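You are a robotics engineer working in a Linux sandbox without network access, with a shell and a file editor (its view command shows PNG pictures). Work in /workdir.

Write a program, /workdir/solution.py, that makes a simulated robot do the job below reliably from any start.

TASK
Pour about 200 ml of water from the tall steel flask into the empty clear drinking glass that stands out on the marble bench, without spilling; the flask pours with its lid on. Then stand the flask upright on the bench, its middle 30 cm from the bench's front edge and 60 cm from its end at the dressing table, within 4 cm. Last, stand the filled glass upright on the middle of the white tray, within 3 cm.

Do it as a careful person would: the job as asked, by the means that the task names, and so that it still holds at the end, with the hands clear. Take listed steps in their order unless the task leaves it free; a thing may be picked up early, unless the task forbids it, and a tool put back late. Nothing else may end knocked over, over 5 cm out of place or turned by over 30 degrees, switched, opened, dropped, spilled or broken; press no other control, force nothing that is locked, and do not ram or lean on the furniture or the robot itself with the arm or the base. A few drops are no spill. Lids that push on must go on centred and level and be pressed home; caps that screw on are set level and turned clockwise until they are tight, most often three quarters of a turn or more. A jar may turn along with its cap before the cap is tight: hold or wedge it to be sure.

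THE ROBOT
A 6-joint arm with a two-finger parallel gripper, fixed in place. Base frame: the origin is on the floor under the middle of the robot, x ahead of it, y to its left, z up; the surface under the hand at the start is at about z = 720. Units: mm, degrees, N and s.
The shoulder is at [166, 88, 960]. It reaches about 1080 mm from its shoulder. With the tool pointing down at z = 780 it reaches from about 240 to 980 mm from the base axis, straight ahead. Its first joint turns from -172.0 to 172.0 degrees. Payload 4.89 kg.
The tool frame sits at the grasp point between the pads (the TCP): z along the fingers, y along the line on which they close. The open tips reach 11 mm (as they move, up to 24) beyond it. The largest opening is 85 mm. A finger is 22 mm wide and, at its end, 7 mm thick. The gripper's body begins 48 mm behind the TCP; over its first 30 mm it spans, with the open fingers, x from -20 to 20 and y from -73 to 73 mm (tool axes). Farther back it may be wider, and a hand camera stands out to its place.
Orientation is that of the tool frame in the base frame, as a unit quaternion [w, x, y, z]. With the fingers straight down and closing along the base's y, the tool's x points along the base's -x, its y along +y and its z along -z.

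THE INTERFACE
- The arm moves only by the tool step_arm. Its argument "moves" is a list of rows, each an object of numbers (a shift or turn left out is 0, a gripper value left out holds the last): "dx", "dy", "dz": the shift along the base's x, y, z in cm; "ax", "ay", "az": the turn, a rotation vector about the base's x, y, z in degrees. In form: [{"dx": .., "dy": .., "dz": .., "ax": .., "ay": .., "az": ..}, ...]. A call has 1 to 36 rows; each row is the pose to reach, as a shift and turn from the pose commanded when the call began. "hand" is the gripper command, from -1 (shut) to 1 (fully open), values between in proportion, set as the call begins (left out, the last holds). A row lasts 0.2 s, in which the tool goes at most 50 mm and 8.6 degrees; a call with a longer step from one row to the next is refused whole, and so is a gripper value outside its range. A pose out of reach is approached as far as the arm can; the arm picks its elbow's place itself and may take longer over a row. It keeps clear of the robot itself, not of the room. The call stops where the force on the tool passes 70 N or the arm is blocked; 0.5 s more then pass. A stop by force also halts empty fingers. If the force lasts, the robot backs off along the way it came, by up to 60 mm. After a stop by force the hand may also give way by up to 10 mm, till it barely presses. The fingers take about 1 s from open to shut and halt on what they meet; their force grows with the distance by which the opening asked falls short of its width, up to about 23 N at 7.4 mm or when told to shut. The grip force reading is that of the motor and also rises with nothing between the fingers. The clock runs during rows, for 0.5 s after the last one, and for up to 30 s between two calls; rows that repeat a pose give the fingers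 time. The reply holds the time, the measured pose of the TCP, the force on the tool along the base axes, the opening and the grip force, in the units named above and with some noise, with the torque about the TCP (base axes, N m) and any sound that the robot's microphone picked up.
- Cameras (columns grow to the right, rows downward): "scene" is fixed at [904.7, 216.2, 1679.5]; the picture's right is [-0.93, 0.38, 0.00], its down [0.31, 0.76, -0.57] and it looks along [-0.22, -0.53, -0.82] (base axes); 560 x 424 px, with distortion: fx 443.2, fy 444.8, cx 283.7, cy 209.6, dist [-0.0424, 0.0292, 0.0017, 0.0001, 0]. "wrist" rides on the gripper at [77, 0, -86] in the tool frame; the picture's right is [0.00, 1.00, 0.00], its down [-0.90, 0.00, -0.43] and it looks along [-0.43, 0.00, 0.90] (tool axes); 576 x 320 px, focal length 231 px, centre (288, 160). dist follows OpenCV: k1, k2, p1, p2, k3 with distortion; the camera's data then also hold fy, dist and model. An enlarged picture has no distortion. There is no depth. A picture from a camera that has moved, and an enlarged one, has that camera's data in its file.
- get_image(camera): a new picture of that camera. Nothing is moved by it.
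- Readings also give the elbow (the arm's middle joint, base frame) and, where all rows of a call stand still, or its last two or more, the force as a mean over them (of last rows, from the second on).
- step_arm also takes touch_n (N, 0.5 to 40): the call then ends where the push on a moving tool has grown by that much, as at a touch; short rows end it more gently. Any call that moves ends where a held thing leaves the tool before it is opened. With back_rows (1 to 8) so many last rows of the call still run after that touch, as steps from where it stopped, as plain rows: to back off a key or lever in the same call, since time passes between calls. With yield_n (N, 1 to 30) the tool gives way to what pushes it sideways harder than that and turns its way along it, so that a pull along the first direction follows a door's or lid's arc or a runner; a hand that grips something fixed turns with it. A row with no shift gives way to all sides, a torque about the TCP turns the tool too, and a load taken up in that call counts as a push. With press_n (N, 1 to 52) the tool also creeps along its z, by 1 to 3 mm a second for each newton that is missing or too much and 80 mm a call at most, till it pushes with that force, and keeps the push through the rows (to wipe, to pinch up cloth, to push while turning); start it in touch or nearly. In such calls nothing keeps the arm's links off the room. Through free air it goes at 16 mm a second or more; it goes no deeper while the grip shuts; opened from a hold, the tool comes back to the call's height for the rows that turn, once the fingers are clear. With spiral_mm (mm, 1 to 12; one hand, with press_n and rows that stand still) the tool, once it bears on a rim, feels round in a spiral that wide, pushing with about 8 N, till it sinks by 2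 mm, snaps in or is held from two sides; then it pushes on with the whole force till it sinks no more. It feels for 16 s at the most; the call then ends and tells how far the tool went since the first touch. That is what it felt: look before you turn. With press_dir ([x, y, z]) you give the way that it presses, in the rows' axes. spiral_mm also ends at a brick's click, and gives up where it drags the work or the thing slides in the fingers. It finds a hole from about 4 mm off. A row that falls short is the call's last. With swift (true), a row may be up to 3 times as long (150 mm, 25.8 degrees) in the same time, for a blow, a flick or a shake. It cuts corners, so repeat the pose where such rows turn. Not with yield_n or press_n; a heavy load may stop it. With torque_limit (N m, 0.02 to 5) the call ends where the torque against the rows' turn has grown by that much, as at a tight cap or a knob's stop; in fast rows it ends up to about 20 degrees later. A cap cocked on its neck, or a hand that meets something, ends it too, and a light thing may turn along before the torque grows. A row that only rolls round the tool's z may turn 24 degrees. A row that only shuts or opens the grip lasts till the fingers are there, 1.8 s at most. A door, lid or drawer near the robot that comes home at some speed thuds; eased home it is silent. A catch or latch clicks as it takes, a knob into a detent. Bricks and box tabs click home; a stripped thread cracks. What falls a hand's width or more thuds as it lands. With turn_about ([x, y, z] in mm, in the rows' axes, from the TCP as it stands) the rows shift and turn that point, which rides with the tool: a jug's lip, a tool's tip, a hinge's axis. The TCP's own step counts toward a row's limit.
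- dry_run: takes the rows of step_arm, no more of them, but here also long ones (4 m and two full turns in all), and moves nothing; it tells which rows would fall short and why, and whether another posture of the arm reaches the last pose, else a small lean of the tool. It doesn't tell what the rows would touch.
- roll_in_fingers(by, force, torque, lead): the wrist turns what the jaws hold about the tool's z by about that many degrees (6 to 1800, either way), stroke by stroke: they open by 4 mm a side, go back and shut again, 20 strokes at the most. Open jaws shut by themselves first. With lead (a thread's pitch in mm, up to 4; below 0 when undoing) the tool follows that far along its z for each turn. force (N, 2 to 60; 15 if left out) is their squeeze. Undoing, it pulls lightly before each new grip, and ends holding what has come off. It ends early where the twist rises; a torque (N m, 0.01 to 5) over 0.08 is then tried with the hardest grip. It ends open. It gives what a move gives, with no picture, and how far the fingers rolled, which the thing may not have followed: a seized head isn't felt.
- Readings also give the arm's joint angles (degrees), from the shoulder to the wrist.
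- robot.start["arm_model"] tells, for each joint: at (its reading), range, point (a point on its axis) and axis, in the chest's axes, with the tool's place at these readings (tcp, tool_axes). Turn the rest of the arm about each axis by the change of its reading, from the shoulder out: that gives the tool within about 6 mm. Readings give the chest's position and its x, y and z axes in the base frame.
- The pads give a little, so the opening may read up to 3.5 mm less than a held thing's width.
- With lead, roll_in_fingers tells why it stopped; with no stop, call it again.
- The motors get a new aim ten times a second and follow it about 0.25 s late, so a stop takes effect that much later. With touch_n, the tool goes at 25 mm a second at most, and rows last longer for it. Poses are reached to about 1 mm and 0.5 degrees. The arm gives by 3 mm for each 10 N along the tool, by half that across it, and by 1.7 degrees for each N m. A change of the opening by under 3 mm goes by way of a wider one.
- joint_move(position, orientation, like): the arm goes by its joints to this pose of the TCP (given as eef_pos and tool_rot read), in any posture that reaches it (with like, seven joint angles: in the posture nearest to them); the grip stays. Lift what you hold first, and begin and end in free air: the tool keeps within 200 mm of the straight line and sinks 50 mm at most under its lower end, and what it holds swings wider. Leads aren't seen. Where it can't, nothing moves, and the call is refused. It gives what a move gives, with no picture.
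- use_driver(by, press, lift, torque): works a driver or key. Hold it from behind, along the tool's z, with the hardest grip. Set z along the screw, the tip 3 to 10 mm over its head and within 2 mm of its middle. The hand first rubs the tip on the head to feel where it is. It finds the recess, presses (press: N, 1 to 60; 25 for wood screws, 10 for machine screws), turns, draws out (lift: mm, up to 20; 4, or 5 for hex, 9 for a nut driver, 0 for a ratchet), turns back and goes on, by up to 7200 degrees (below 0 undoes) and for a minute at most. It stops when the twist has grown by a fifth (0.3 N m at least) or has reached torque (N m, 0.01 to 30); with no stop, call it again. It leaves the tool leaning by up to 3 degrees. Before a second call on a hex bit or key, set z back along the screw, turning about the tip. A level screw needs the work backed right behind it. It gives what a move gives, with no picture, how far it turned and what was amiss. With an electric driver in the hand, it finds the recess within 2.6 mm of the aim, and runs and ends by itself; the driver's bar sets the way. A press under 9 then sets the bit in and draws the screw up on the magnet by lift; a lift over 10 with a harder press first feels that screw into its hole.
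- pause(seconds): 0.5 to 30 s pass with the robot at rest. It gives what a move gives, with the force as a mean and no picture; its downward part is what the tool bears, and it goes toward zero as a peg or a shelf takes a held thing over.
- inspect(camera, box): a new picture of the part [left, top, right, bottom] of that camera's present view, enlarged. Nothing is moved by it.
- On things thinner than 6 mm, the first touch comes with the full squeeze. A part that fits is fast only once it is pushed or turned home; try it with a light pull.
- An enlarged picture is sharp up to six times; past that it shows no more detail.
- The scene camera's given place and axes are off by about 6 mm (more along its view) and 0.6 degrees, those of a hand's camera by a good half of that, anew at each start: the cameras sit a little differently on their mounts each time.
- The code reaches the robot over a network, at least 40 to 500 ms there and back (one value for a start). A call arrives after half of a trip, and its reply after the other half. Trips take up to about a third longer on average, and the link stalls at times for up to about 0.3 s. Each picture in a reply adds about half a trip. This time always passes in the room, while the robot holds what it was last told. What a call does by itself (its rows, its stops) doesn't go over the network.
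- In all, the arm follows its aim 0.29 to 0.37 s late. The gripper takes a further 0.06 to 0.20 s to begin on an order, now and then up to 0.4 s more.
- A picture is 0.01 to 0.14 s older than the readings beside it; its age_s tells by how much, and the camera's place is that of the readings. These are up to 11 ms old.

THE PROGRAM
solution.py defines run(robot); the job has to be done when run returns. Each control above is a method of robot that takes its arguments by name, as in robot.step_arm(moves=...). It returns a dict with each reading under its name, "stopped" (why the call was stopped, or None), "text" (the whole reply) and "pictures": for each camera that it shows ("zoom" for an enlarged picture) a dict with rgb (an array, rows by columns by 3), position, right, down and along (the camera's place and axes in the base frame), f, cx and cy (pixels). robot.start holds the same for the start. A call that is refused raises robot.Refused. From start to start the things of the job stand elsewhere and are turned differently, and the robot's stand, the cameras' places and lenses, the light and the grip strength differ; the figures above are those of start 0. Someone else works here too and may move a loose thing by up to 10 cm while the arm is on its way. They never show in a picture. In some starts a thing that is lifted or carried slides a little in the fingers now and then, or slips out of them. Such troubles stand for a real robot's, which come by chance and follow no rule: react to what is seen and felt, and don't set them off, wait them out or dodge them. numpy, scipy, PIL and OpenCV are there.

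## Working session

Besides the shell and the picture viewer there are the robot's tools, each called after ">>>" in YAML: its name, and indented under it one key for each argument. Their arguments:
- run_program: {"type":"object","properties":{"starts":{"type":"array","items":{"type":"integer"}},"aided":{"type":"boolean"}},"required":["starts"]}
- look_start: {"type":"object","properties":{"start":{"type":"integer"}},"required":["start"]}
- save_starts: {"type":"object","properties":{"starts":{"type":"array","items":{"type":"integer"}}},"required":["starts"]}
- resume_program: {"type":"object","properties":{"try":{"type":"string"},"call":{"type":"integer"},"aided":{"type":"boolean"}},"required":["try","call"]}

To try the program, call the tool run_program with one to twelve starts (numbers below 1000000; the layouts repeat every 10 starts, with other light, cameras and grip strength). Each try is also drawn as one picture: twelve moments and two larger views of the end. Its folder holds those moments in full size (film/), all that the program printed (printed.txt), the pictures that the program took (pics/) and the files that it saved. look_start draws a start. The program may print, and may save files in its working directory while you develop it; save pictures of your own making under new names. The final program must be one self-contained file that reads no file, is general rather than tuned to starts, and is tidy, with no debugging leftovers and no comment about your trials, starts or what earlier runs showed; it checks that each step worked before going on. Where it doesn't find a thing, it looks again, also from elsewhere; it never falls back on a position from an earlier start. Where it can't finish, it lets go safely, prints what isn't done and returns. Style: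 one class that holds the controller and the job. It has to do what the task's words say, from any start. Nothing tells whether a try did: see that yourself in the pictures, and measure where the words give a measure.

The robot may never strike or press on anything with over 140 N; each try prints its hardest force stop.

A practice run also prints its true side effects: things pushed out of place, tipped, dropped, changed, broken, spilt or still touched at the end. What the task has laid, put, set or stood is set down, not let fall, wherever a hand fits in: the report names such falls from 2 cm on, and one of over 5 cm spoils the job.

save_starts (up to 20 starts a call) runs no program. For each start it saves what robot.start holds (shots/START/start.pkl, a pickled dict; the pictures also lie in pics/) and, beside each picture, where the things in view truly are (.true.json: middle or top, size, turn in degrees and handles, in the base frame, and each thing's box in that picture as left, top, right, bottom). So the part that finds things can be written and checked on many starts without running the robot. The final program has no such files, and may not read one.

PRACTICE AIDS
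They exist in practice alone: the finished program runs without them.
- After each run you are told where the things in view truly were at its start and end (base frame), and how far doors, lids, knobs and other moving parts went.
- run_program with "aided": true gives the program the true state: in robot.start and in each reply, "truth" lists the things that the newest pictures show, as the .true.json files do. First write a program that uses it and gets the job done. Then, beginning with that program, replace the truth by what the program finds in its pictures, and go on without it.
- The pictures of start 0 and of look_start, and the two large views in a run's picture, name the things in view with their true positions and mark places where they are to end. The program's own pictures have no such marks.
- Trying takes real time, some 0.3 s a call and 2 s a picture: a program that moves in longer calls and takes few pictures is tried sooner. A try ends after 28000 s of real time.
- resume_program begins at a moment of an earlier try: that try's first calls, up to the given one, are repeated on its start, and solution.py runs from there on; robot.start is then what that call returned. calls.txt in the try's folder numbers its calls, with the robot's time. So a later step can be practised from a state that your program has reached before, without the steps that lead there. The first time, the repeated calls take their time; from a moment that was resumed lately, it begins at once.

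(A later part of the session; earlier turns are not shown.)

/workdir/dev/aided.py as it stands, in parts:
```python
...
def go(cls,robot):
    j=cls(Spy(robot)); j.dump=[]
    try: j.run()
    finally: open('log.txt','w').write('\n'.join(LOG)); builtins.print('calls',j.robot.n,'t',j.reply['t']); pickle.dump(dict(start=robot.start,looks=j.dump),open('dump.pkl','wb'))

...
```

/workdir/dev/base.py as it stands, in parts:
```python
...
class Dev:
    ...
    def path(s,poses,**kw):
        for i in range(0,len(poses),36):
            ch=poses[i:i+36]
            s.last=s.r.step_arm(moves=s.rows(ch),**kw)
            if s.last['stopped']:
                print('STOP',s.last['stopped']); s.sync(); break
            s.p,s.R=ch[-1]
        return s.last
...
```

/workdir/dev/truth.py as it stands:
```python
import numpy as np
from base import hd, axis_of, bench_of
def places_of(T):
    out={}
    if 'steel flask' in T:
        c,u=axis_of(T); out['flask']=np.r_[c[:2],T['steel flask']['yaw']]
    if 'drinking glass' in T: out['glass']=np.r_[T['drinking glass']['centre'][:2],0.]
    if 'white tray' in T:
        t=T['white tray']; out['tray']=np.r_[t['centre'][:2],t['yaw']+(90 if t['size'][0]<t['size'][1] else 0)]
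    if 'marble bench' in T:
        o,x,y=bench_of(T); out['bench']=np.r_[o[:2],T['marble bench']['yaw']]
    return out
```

View /workdir/runs/052_start116/film.png

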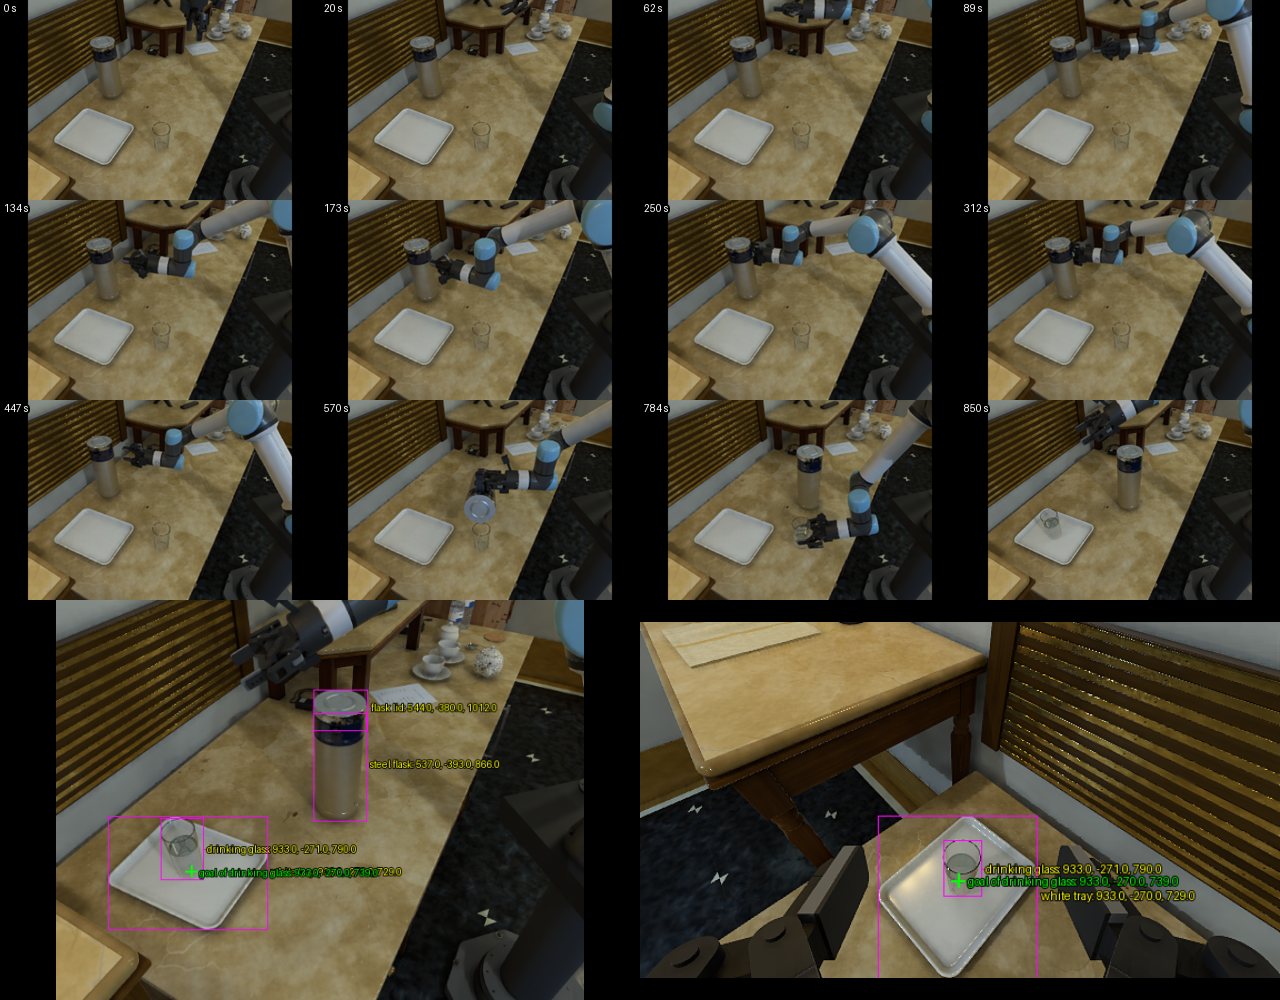

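```bash
cd /workdir/dev; cat tasks.py
```

```text
    # ------------------------------------------------------------------ taking up and setting down

    def grip_margin(self, pose, name, place, side=None):
        """The room for reaching in to a thing at that place and lifting it, or for the reverse."""
        reach = self.between(shifted(pose, -STAND_OFF), pose)
        room = self.margin(reach, spare=name, opening=OPENINGS[name][0], **{name: place})
        return room if room < 0 else min(room, self.margin(self.between(pose, shifted(pose, up=LIFT)), name, side))

    def take_margin(self, pose, name, place, side=None):
        room = self.grip_margin(pose, name, place, side)
        if room < 0:
            return room
        back = shifted(pose, -STAND_OFF)
        return min(room, self.route(self.pose, back, opening=OPENINGS[name][0], **{name: place})[0])

    def put_margin(self, start, pose, name, place, side=None):
        room = self.grip_margin(pose, name, place, side)
        if room < 0:
            return room
        back = shifted(pose, -STAND_OFF)
        return min(room, self.route(shifted(start, up=LIFT), shifted(pose, up=LIFT), name, side)[0],
                   self.route(back, back, **{name: place})[0])

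    def take(self, name, grip_pose):
        """Reach in, grip and lift a thing. False, with the hand clear again, if that did not work."""
        (loose, tight), (least, most) = OPENINGS[name], GRIP_WIDTHS[name]
        self.set_hand(loose)
        if not self.travel(shifted(grip_pose(), -STAND_OFF, LOOK_UP[name]), watch=name):
            return False
        self.must_follow(shifted(grip_pose(), -0.65 * STAND_OFF, LOOK_UP[name]), NEAR)
        if not self.still_there(name):
            return False
        pose, self.aim = grip_pose(), (self.measured()[0], self.aim[1])
        self.must_follow(shifted(pose, -0.65 * STAND_OFF), NEAR)
        self.follow(pose, GENTLE, touch_n=2.0)
        if apart(self.pose, pose) < 3.0 and least < self.set_hand(tight) < most:
            self.load, self.taken_at, self.held_width = name, pose, self.reply["grip_width"]
            self.follow(shifted(pose, up=LIFT), GENTLE)
            self.held_weight = self.weigh(2.0)
            if self.held_weight > LEAST_WEIGHT[name] and not self.load_has_slid():
                return True
            self.set_down()
        else:
            self.let_go(loose)
        self.search(name)
        return False

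    def set_down(self):
        """Lower the load until it stands, and let go of it."""
        weight = self.weigh(1.0)
        if weight > 1.0:
            if self.load == "flask":                 # it may have swung in the fingers: bring it upright
                lever = 1000.0 * np.linalg.norm(self.reply["moment"][:2]) / weight
                lean = np.clip(LEAN_PER_MM * (UPRIGHT_LEVER - lever), 0.0, 7.0)
                self.follow(np.r_[self.pose[:5], self.side * (90.0 + lean)], GENTLE)
            self.follow(np.r_[self.pose[:2], self.taken_at[2] - 8.0, self.pose[3:]], CREEP, touch_n=0.6 * weight)
            for _ in range(8):
                if self.weigh(1.0) < 0.4 * weight:
                    break
                self.follow(shifted(self.pose, up=-1.0), NEAR)
        self.let_go(OPENINGS[self.load][0])

    def put_back(self):
        (self.carry_glass if self.load == "glass" else self.travel)(shifted(self.taken_at, up=LIFT))
        self.set_down()

    def let_go(self, opening):
        """Open the grip and draw back, first giving way to a handle that leans on the fingers."""
        self.set_hand(opening)
        self.load = None
        self.follow(np.r_[self.pose[:5], 90.0 * round(self.pose[5] / 90.0)], GENTLE)
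        across, ahead = turn_of(self.pose).apply([(1, 0, 0), (0, 0, 1)])
        clear, way = self.pose[:3] @ ahead - STAND_OFF, 0.0
        for _ in range(30):
            push = self.feel(1.0) @ across
            if abs(push) > 0.7 or way:
                step, way = np.sign(push if abs(push) > 0.7 else way), np.sign(push) * (abs(push) > 0.7)
                self.follow(self.pose + np.r_[2.0 * step * across, 0.0, 0.0, 0.0], NEAR)
            elif self.follow(shifted(self.pose, clear - self.pose[:3] @ ahead), GENTLE, touch_n=1.5):
                return
        raise RuntimeError("the fingers do not come free")

    # ------------------------------------------------------------------ the flask

    @staticmethod
    def loop_pose(flask, side):
        """The pose with both fingers through the handle's loop."""
        heading = flask[2] + 90.0 * side
        place = on_bench(flask, LOOP_UP) + LOOP_OUT * bearing(flask[2]) + LOOP_DEPTH * bearing(heading)
        return np.r_[place, heading, 0.0, 90.0 * side]

    @staticmethod
    def push_poses(flask, turn, part, skew):
        """Poses in which the shut fingertips come up to the handle or the spout and push it round."""
        offset, out, up, half_width, stroke, walk = part
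        way = np.sign(turn)
        angles = np.linspace(0.0, min(abs(turn), stroke), 12)
        radial, forward = (bearing(flask[2] + offset + way * (angles + a)) for a in (0.0, 90.0))
        walked = np.cumsum(walk[0] * radial + walk[1] * forward, 0) * np.radians(angles[1])
        tips = on_bench(flask, up) + walked - walked[0] + out * radial - half_width * forward
        headings = heading_of(forward) + way * skew
        return np.c_[tips - 24.0 * bearing(headings), headings, 0 * angles, 0 * angles + 90.0 * way]

    def plan_push(self, turn):
        """The margin, the part and the skew of the best stroke that turns the flask that way."""
        plans = []
        for part, skew in itertools.product(PUSH_PARTS, (20.0, 10.0, 30.0, 40.0)):
            poses = self.push_poses(self.places["flask"], turn, part, skew)
            plans.append((min(self.margin(poses, spare="flask", opening=0.0),
                              self.route(self.pose, shifted(poses[0], -STAND_OFF), opening=0.0)[0]), part, skew))
        return max(plans, key=lambda plan: min(plan[0], 2 * SAFE))

    def turn_flask(self, turn):
        _, part, skew = self.plan_push(turn)
        self.set_hand(0.0)
        if self.travel(shifted(self.push_poses(self.places["flask"], turn, part, skew)[0], -STAND_OFF), "flask"):
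            poses = self.push_poses(self.places["flask"], turn, part, skew)
            self.must_follow(shifted(poses[0], -0.6 * STAND_OFF), NEAR)
            self.follow(poses, GENTLE, touch_n=12.0)
            self.must_follow(shifted(self.pose, -0.8 * STAND_OFF), NEAR)
            self.places["flask"] = self.places["flask"] + (0.0, 0.0, wrap(self.pose[3] - poses[0, 3]))
            self.set_hand(85.0)
            self.search("flask")

    def plan_hook(self, to_pour, least=SAFE):
        """The side from which to take the flask, and by how much it has to be turned first."""
        plans = []
        for turn, side in itertools.product(sorted(range(-150, 151, 10), key=abs), (1, -1)):
            cost = 20.0 + 0.5 * abs(turn) if turn else 0.0
            if plans and max(plans)[0] >= 2 * SAFE - cost:
                break
            place = self.places["flask"] + (0.0, 0.0, turn)
            pose = self.loop_pose(place, side)
            room = self.take_margin(pose, "flask", place, side)
            if room >= least and turn:
                room = min(room, 2 * self.plan_push(turn)[0])
            if room >= least:
                room = min(room, 2 * SAFE, 2 * self.plan_stand(pose, side)[0])
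            if room >= least and (not to_pour or self.plan_pour(pose, side)[0] >= least):
                plans.append((room - cost, side, turn))
        if not plans and least <= TIGHT:
            raise RuntimeError("the flask's handle cannot be reached")
        return max(plans)[1:] if plans else self.plan_hook(to_pour, TIGHT)

    def take_flask(self, to_pour):
        for _ in range(10):
            self.side, turn = self.plan_hook(to_pour)
            if turn:
                self.turn_flask(turn + np.sign(turn) * 5.0)
            elif self.take("flask", lambda: self.loop_pose(self.places["flask"], self.side)):
                return
        raise RuntimeError("the flask could not be taken")

    def flask_goal(self):
        along, inward = bearing(self.bench[2] + np.array([0, 90]))[:, :2]
        return self.bench[:2] + FLASK_PLACE[0] * along + FLASK_PLACE[1] * inward

    def plan_stand(self, start, side):
        """The margin and the place for the flask at its goal, best with the handle away from the glass."""
        goal, plans = self.flask_goal(), []
        away = unit(goal - self.places["glass"][:2])
        for give in (0.0, 22.0):
            for heading in HEADINGS[::2]:
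                handle = bearing(heading)[:2]
                place = np.r_[goal + give * away - FLASK_MIDDLE_OUT * handle, heading]
                room = self.put_margin(start, self.loop_pose(place, side), "flask", place, side)
                plans.append((room + 4.0 * handle @ away, room, place))
            best = max(plans, key=lambda plan: plan[0])
            if best[1] >= SAFE:
                break
        return best[1:]

    def stand_flask(self):
        """Stand the flask at its goal, and see that it is there."""
        for _ in range(4):
            if self.load == "flask":
                place = self.plan_stand(self.pose, self.side)[1]
                if not self.travel(shifted(self.loop_pose(place, self.side), up=LIFT), watch="glass"):
                    continue
                self.places["flask"] = place
                self.set_down()
            self.still_there("flask")
            place = self.places["flask"]
            if apart(place[:2] + FLASK_MIDDLE_OUT * bearing(place[2])[:2], self.flask_goal()) < 28.0:
                return
            self.take_flask(to_pour=False)
        raise RuntimeError("the flask does not stay at its place")

    # ------------------------------------------------------------------ pouring

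    def pour_poses(self, heading, side, tilts, lip=None):
        """Poses that keep the lip (tool frame) over the glass, and bring it down as the flask tilts."""
        lip = (-LIP_FROM_TCP[0], -side * LIP_FROM_TCP[1], -14.0) if lip is None else lip
        tilts = np.atleast_1d(tilts)
        poses = np.zeros((len(tilts), 6)) + (0.0, 0.0, 0.0, heading, 0.0, 0.0)
        poses[:, 5] = side * (90.0 - tilts)
        heights = GLASS_HEIGHT + np.interp(tilts, (0, 66, 70), (325, 40, 22))
        poses[:, :3] = (on_bench(self.places["glass"]) - 8.0 * bearing(heading + 90.0 * side)
                        + heights[:, None] * UP - turn_of(poses).apply(lip))
        return poses

    def rim_in_sight(self, pose, side):
        """The share of the glass's rim that the scene camera sees past the arm and the flask."""
        rim = on_bench(self.places["glass"], GLASS_HEIGHT) + GLASS_RADIUS * bearing(HEADINGS)
        spheres = self.robot_spheres("scene", pose, "flask", side)
        return 1.0 - self.hidden(np.array(self.scene["position"]), rim, *spheres).mean()

    def plan_pour(self, start, side):
        """The worth and the heading of the best pour: with room, and the glass in the scene camera's sight."""
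        plans = [(-np.inf, 0.0)]
        for heading in HEADINGS:
            poses = self.pour_poses(heading, side, np.linspace(0.0, 88.0, 12))
            over = self.margin(poses, "flask", side, spare="glass")
            if over > 0:
                room = min(over, self.route(start, poses[0], "flask", side)[0])
                sight = self.rim_in_sight(poses[0], side) + 2 * self.rim_in_sight(poses[9], side)
                plans.append((room + sight * min(2.0 * (over - SAFE), 20.0) * (room >= SAFE), heading))
        return max(plans)

    def felt_lip(self):
        """The lip in the commanded tool frame, from how the hand sags and where the load's weight acts."""
        place, turn = self.measured()
        force, moment = (np.array(self.reply[key]) for key in ("contact_force", "moment"))
        lever = 1000.0 * np.cross(force, moment) / (force @ force)
        depth = np.clip(lever @ turn.apply(UP) - 7.0, -32.0, 2.0)
        lip = place + turn.apply((-LIP_FROM_TCP[0], -self.side * LIP_FROM_TCP[1], depth))
        return self.aim[1].inv().apply(lip - self.aim[0])

    def pour(self):
        for _ in range(6):
            if self.load != "flask":
                self.take_flask(to_pour=True)
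            worth, heading = self.plan_pour(self.pose, self.side)
            if worth < TIGHT:
                raise RuntimeError("there is no room to pour")
            self.travel(self.pour_poses(heading, self.side, 0.0)[0])
            if self.spout_over_glass():
                try:
                    self.must_follow(self.pour_poses(heading, self.side, np.linspace(0.0, DRY_TILT, 13)), TILTING)
                    if self.run_water(heading):
                        return
                finally:
                    tilts = np.linspace(self.tilt_of(self.pose), 0.0, 13)
                    self.must_follow(self.pose + self.pour_poses(heading, self.side, tilts)
                                     - self.pour_poses(heading, self.side, tilts[0]), TILTING)
            if self.load_has_slid():
                self.put_back()
            self.search("glass")
        raise RuntimeError("the spout does not stay over the glass")

    def spout_over_glass(self):
        """Whether the flask is still fast in the fingers, and the glass where it was, as far as it can be seen."""
        old, new = self.places["glass"], self.look_again("glass", ("scene",))
        if new is None or self.load_has_slid():
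            return False
        self.places["glass"] = new if apart(new, old) > 6.0 else old
        return apart(new, old) < 10.0

    def tilt_of(self, pose):
        return 90.0 - self.side * pose[5]

    def run_water(self, heading):
        """Tilt on by small steps until the flask has lost the water's weight. False if a thing moves."""
        def tilt_to(tilt, speed):
            tilts = np.linspace(self.tilt_of(self.pose), tilt, 5)[1:]
            self.must_follow(self.pour_poses(heading, self.side, tilts, lip), speed)

        def weigh_poured(seconds):
            self.weigh(3.0)
            self.poured = (self.full_weight - self.weigh(seconds)) * ML_PER_NEWTON

        self.weigh(3.0)
        weight, lip = self.weigh(20.0), self.felt_lip()
        self.full_weight = self.full_weight or weight
        tilt = max(np.degrees(np.arctan(3.13 + 0.26 * (17.7 - weight))) - 2.0, DRY_TILT)
        reached, lags = 0.0, []                      # the hand sags behind the tilt asked for, and not evenly
        for _ in range(4):
            while self.poured < POUR_ML - 10.0:
                if tilt > 92.0:
                    raise RuntimeError(f"the flask gave only {self.poured:.0f} ml")
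                lip = 0.6 * lip + 0.4 * self.felt_lip()
                if not self.spout_over_glass():
                    return False
                tilt_to(tilt, (3.0, 0.5))
                weigh_poured(5.0 if self.poured < POUR_ML / 2 else 10.0)
                lags.append(tilt - self.tilt_of(pose_of(*self.measured())))
                reached = max(reached, tilt - lags[-1])
                tilt = reached + np.mean(lags) + np.clip((POUR_ML - self.poured) / ML_PER_DEGREE, 0.15, 1.0)
            tilt_to(DRY_TILT, (5.0, 1.0))
            weigh_poured(20.0)
            if self.poured > POUR_ML - 15.0:
                break
        return True

    # ------------------------------------------------------------------ the glass

    @staticmethod
    def glass_pose(place, heading, pitch, height):
        return np.r_[on_bench(place, height), heading, pitch, 0.0]

    def plan_serve(self, start):
        """The margin and the pose for setting the glass, gripped as in start, on the tray's middle."""
        tray, plans = self.places["tray"], []
        for give in (0.0, 18.0):                     # a tray at the end of the arm's reach is served a little short
            place = tray - give * bearing(heading_of(tray))
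            for heading in HEADINGS:
                pose = self.glass_pose(place, heading, start[4], start[2] - BENCH_Z + TRAY_FLOOR)
                room = self.put_margin(start, pose, "glass", place)
                plans.append((room - 0.03 * abs(wrap(heading - start[3])), room, pose))
            best = max(plans, key=lambda plan: plan[0])
            if best[1] >= TIGHT:
                break
        return min(best[1], TIGHT) if give else best[1], best[2]

    def take_glass(self):
        for _ in range(6):
            self.still_there("tray")
            plans = []
            for grip in GLASS_GRIPS:
                poses = [self.glass_pose(self.places["glass"], heading, *grip) for heading in HEADINGS]
                takes = [(self.take_margin(pose, "glass", self.places["glass"]), pose) for pose in poses]
                outward = heading_of(self.places["tray"])
                takes.sort(key=lambda take: 0.03 * abs(wrap(take[1][3] - outward)) - take[0])
                plans += [(min(room, self.plan_serve(pose)[0]), pose[3], *grip) for room, pose in takes[:6:2]]
                room, *grip = max(plans, key=lambda plan: plan[0])
                if room >= SAFE:
                    break
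            if room < TIGHT:
                raise RuntimeError("there is no room to carry the glass to the tray")
            if self.take("glass", lambda: self.glass_pose(self.places["glass"], *grip)):
                return
        raise RuntimeError("the glass could not be taken")

    def off_tray(self):
        """How far the hand is outside the tray's edge; below 0 inside it."""
        tray = self.places["tray"]
        return (np.abs(bearing(tray[2] + np.array([0, 90]))[:, :2] @ (self.pose[:2] - tray[:2])) - TRAY_HALF).max()

    def glass_can_stand(self):
        """Whether the held glass is low over the bench or the tray's floor, with its foot clear of the rim."""
        return self.pose[2] < self.taken_at[2] + 2 * LIFT and not OVER_RIM[0] < self.off_tray() < OVER_RIM[1]

    def move_glass(self, pose):
        """Move the held glass a short way. False if it slides in the fingers or meets something."""
        for _ in range(3):
            arrived = self.follow(pose, (5.0, 1.5), touch_n=2.0)
            if self.load_has_slid() or not arrived and np.linalg.norm(self.feel(1.0) + self.held_weight * UP) > 1.0:
                return False
            if arrived:
                return True
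        return False

    def carry_glass(self, end):
        """Carry the glass to the pose. False if it slides: it then only goes on or back to where it can stand."""
        room, legs = self.route(self.pose, end, "glass")
        if room < TIGHT:
            raise RuntimeError("there is no free way for the glass")
        path = np.vstack(legs)
        stretch = np.cumsum(np.linalg.norm(np.diff(path, axis=0), axis=1)) // 20.0
        ahead, behind, slides = list(path[1:][np.r_[np.diff(stretch) > 0, True]]), [path[0]], 0
        while ahead and not (slides and self.glass_can_stand()):
            if self.move_glass(shifted(ahead[0], up=HITCH * min(slides, 2))):
                behind.append(ahead.pop(0))
                continue
            slides += 1
            if slides > 5:
                raise RuntimeError("the glass does not stay fast in the fingers")
            self.held_width = self.set_hand(0.0)
            if self.held_width < GRIP_WIDTHS["glass"][0]:    # it has left the fingers
                break
            if slides == 1 and self.off_tray() > 15.0:       # its foot is not yet on the rim
                ahead = behind[::-1]
            if slides <= 2 and not self.glass_can_stand():
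                self.follow(shifted(self.pose, up=HITCH), GENTLE)
        return not slides

    def bring_glass(self):
        """Carry the glass over the tray's middle, or as far as it stays fast in the fingers."""
        for _ in range(5):
            pose = self.plan_serve(self.taken_at)[1]
            if not self.carry_glass(np.r_[pose[:2], self.pose[2], pose[3:]]):
                return
            old, tray = self.places["tray"], self.look_again("tray")
            if tray is None:
                self.carry_glass(shifted(self.taken_at, up=LIFT))
                return
            self.places["tray"] = tray
            if apart(tray, old) < 6.0:
                return
        raise RuntimeError("the tray does not stay in its place")

    def serve_glass(self):
        """Stand the glass on the middle of the tray, with a new grip after each slide, and see that it is there."""
        for _ in range(12):
            self.take_glass()
            self.bring_glass()
            self.places["glass"] = np.r_[self.pose[:2], 0.0]
            self.set_down()
            self.search("glass")
            self.still_there("tray")
            if apart(self.places["glass"], self.places["tray"]) < 24.0:
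                return
        raise RuntimeError("the glass does not get to the middle of the tray")

    # ------------------------------------------------------------------ the job

    def clear_away(self):
        """Put back what the hand still holds, and lift the hand clear."""
        if self.load:
            self.put_back()
        if self.pose is not None and self.pose[2] < TRAVEL_Z:
            if not self.follow(np.r_[self.pose[:2], TRAVEL_Z, self.pose[3:]], NEAR, touch_n=4.0):
                raise RuntimeError("it catches on something")

    def persist(self, step):
        """Do a step; if it fails, do it once more, beginning with an empty hand."""
        try:
            step()
        except RuntimeError:
            self.clear_away()
            step()

    def run(self):
        steps = [("pouring the water", self.pour), ("standing the flask at its place", self.stand_flask),
                 ("standing the glass on the tray", self.serve_glass),
                 ("checking the flask's place", self.stand_flask)]
        try:
            self.survey()
            while steps:
                self.persist(steps[0][1])
                steps.pop(0)
            print(f"Done: {self.poured:.0f} ml poured, the flask at its place, the glass on the tray.")
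        except (RuntimeError, self.robot.Refused) as trouble:
            print(f"Stopped, because {trouble}. Not done: {', '.join(text for text, _ in steps)}.")
        try:
            self.clear_away()
        except (RuntimeError, self.robot.Refused) as trouble:
            print(f"The hand is not clear, because {trouble}.")


def run(robot):
    Job(robot).run()
```

```bash
cd /workdir; cp solution.py dev/solution_v052.py; cat dev/aided.py; cat > solution.py <<E
import sys; sys.path.insert(0,'/workdir/dev'); import aided
aided.MAXN=235
def run(robot): aided.go(aided.Logged, robot)
E
```

```text
import sys,time,pickle; sys.path.insert(0,'/workdir/dev')
import numpy as np
from job import *
from truth import places_of
from base import flask_pose
np.set_printoptions(precision=1,suppress=True,linewidth=200)
import builtins
LOG=[]; MAXN=900
def print(*a): LOG.append(' '.join(str(x) for x in a))
def T_of(r):
    t=r.get('truth') or []
    if isinstance(t,dict): t=t['things']
    return {x['name']:x for x in t}
class Spy:
    def __init__(s,robot): s.r=robot; s.start=robot.start; s.Refused=robot.Refused; s.T=T_of(robot.start); s.n=0; s.fresh={}
    def __getattr__(s,name):
        f=getattr(s.r,name)
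        def g(**k):
            r=f(**k); s.n+=1
            assert s.n<MAXN
            if r.get('pictures'): s.fresh=T_of(r); s.T.update(s.fresh)
            if name in('step_arm','pause','joint_move'):
                o={a:b for a,b in k.items() if a not in('moves','like','position','orientation')}
                print(f"#{s.n} t{r['t']:.0f} {name}",len(k.get('moves',[])) or '',o or '','p',r['eef_pos'],'F',r.get('mean force',r['contact_force']),'M',r['moment'],'w',r['grip_width'],'q5 %.0f q6 %.0f'%tuple(r['joint angles'][5:]),('STOP '+r['stopped'][:70]) if r['stopped'] else '',r.get('sound') or r.get('sounds') or '')
                s.text=r['text']; s.q=r['joint angles']
            return r
        return g
class Logged(Job):
    dump=None
    def look(s,name=None,cameras=('wrist','scene')):
        V=Job.look(s,name,cameras)
        for v in V: v['id']=s.robot.n
        if s.dump is not None:
            s.dump.append(dict(name=name,near=None if name is None else s.places[name].copy(),pose=s.pose.copy(),load=s.load,side=s.side,width=s.reply['grip_width'],measured=s.measured(),pics=s.raw[-len(cameras):],T=dict(s.robot.T),n=s.robot.n))
        T=s.robot.T
        if 'steel flask' in T:
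            f=T['steel flask']; msg=f"      look {name}: flask {places_of(T)['flask']} tilt {f['tilt']}"
            if s.load=='flask' and 'flask lid' in T:
                o,R=flask_pose(T); tip=o+R@[-75,0,291]; p,Rt=s.measured(); g=np.array(T['drinking glass']['centre'])
                d=tip-g-[0,0,66]; msg+=f" real tilt {np.degrees(np.arccos(R[2,2])):.1f} cmd {90-abs(s.pose[5]):.1f} tip(tool) {Rt.inv().apply(tip-p)} tip-rim: along {d@bearing(s.pose[3]+90*s.side):.1f} side {d@bearing(s.pose[3]):.1f} up {d[2]:.1f} poured {s.poured:.0f}"
            g=T.get('drinking glass',{}); print(msg,'glass',g.get('centre'),g.get('tilt'))
        return V
    def find(s,name,views,near=None):
        t=time.process_time(); p=Job.find(s,name,views,near); T=places_of(s.robot.T)
        print('      find',name,p,'near',near,'score %.2f/%.2f'%s.debug[0][:2],'cpu %.1f'%(time.process_time()-t),('err',p-T[name]) if name in T and p is not None else '')
        return p
    def calibrate(s,v,m):
        Job.calibrate(s,v,m); n=np.linalg.norm(s.debug[1],axis=1); print('      cal',len(n),np.median(n).round(2),s.mounts,'bench',s.bench)
    def follow(s,poses,speed,**k):
        ok=Job.follow(s,poses,speed,**k)
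        if not ok and not s.reply['stopped']: print('SHORT of',np.atleast_2d(poses)[-1],'model',s.arm_shape(np.atleast_2d(poses)[-1])[0],'real',s.robot.q,s.robot.text[:600])
        return ok
    def view_of(s,camera,picture):
        s.raw=getattr(s,'raw',[])[-1:]+[(camera,picture)]
        return s.make_view(camera,picture)
    def make_view(s,camera,picture): return Job.view_of(s,camera,picture)
for n in 'plan_hook plan_pour plan_stand plan_serve plan_push take set_down carry_glass bring_glass glass_can_stand search still_there spout_over_glass put_back'.split():
    def mk(n,f):
        def g(s,*a,**k):
            plan=n.startswith('plan'); d=getattr(s,'depth',0); s.depth=d+plan
            if n in('take','set_down','search'): print('>>',n,a[:1])
            try: r=f(s,*a,**k)
            finally: s.depth=d
            if d==0 and (n!='plan_serve' or s.load): print('<<',n,r)
            return r
        return g
    setattr(Logged,n,mk(n,getattr(Job,n)))
class Aided(Logged):
    def make_view(s,camera,picture): return {}
    def calibrate(s,v,m): pass
    def find_bench(s,v): s.bench=places_of(s.robot.T)['bench']; return True
    def find(s,name,v,near=None): return places_of(s.robot.T)[name]
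def go(cls,robot):
    j=cls(Spy(robot)); j.dump=[]
    try: j.run()
    finally: open('log.txt','w').write('\n'.join(LOG)); builtins.print('calls',j.robot.n,'t',j.reply['t']); pickle.dump(dict(start=robot.start,looks=j.dump),open('dump.pkl','wb'))

class Moved(Logged):
    """Wrong beliefs stand for things that were moved."""
    blind=None
    def nudge(s,name,blind=False):
        if name+str(blind) in s.done: return
        s.done.add(name+str(blind)); d=bearing(s.rg.uniform(0,360) if name!='tray' else heading_of(s.places[name])+s.rg.uniform(90,270))[:2]*s.rg.uniform(30,100)
        s.places[name]=s.places[name]+np.r_[d,0 if name=='glass' else s.rg.uniform(-15,15)]; s.blind=name if blind else None
        print('!! NUDGE',name,d,blind)
    def survey(s):
        Logged.survey(s); s.rg=np.random.default_rng(int(abs(s.places['flask'][0])*1e4)); s.done=set(); s.late=s.rg.random()<.5
        s.nudge('flask',s.late)
        if not s.late: s.nudge('glass')
    def still_there(s,name):
        if s.blind==name: s.blind=None; return True
        return Logged.still_there(s,name)
    def take_glass(s):
        if s.late: s.nudge('glass',True)
        return Logged.take_glass(s)
    def bring_glass(s):
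        s.nudge('tray'); return Logged.bring_glass(s)
```

>>> run_program:
  starts: [116]
  aided: true

```text
start 116: the program ran to its end; ended at 528 s after 211 calls; force stops 0; side effects: none; picture: runs/053_start116/film.png
truly, at the start (base frame, mm): steel flask middle [824.0, -569.0, 866.0], turned -75.0 degrees; drinking glass middle [660.0, -117.0, 786.0], turned 101.0 degrees; marble bench top [605.0, -456.0, 720.0], turned -135.0 degrees; white tray middle [933.0, -270.0, 729.0], turned -131.0 degrees
truly, at the end (base frame, mm): steel flask middle [536.0, -397.0, 866.0], turned -115.0 degrees; drinking glass middle [932.0, -272.0, 790.0], turned 71.0 degrees; marble bench top [605.0, -456.0, 720.0], turned -135.0 degrees; white tray middle [933.0, -270.0, 729.0], turned -131.0 degrees; flask lid middle [542.0, -383.0, 1012.0], turned -115.0 degrees
Done: 198 ml poured, the flask at its place, the glass on the tray.
calls 211 t 526.3
```

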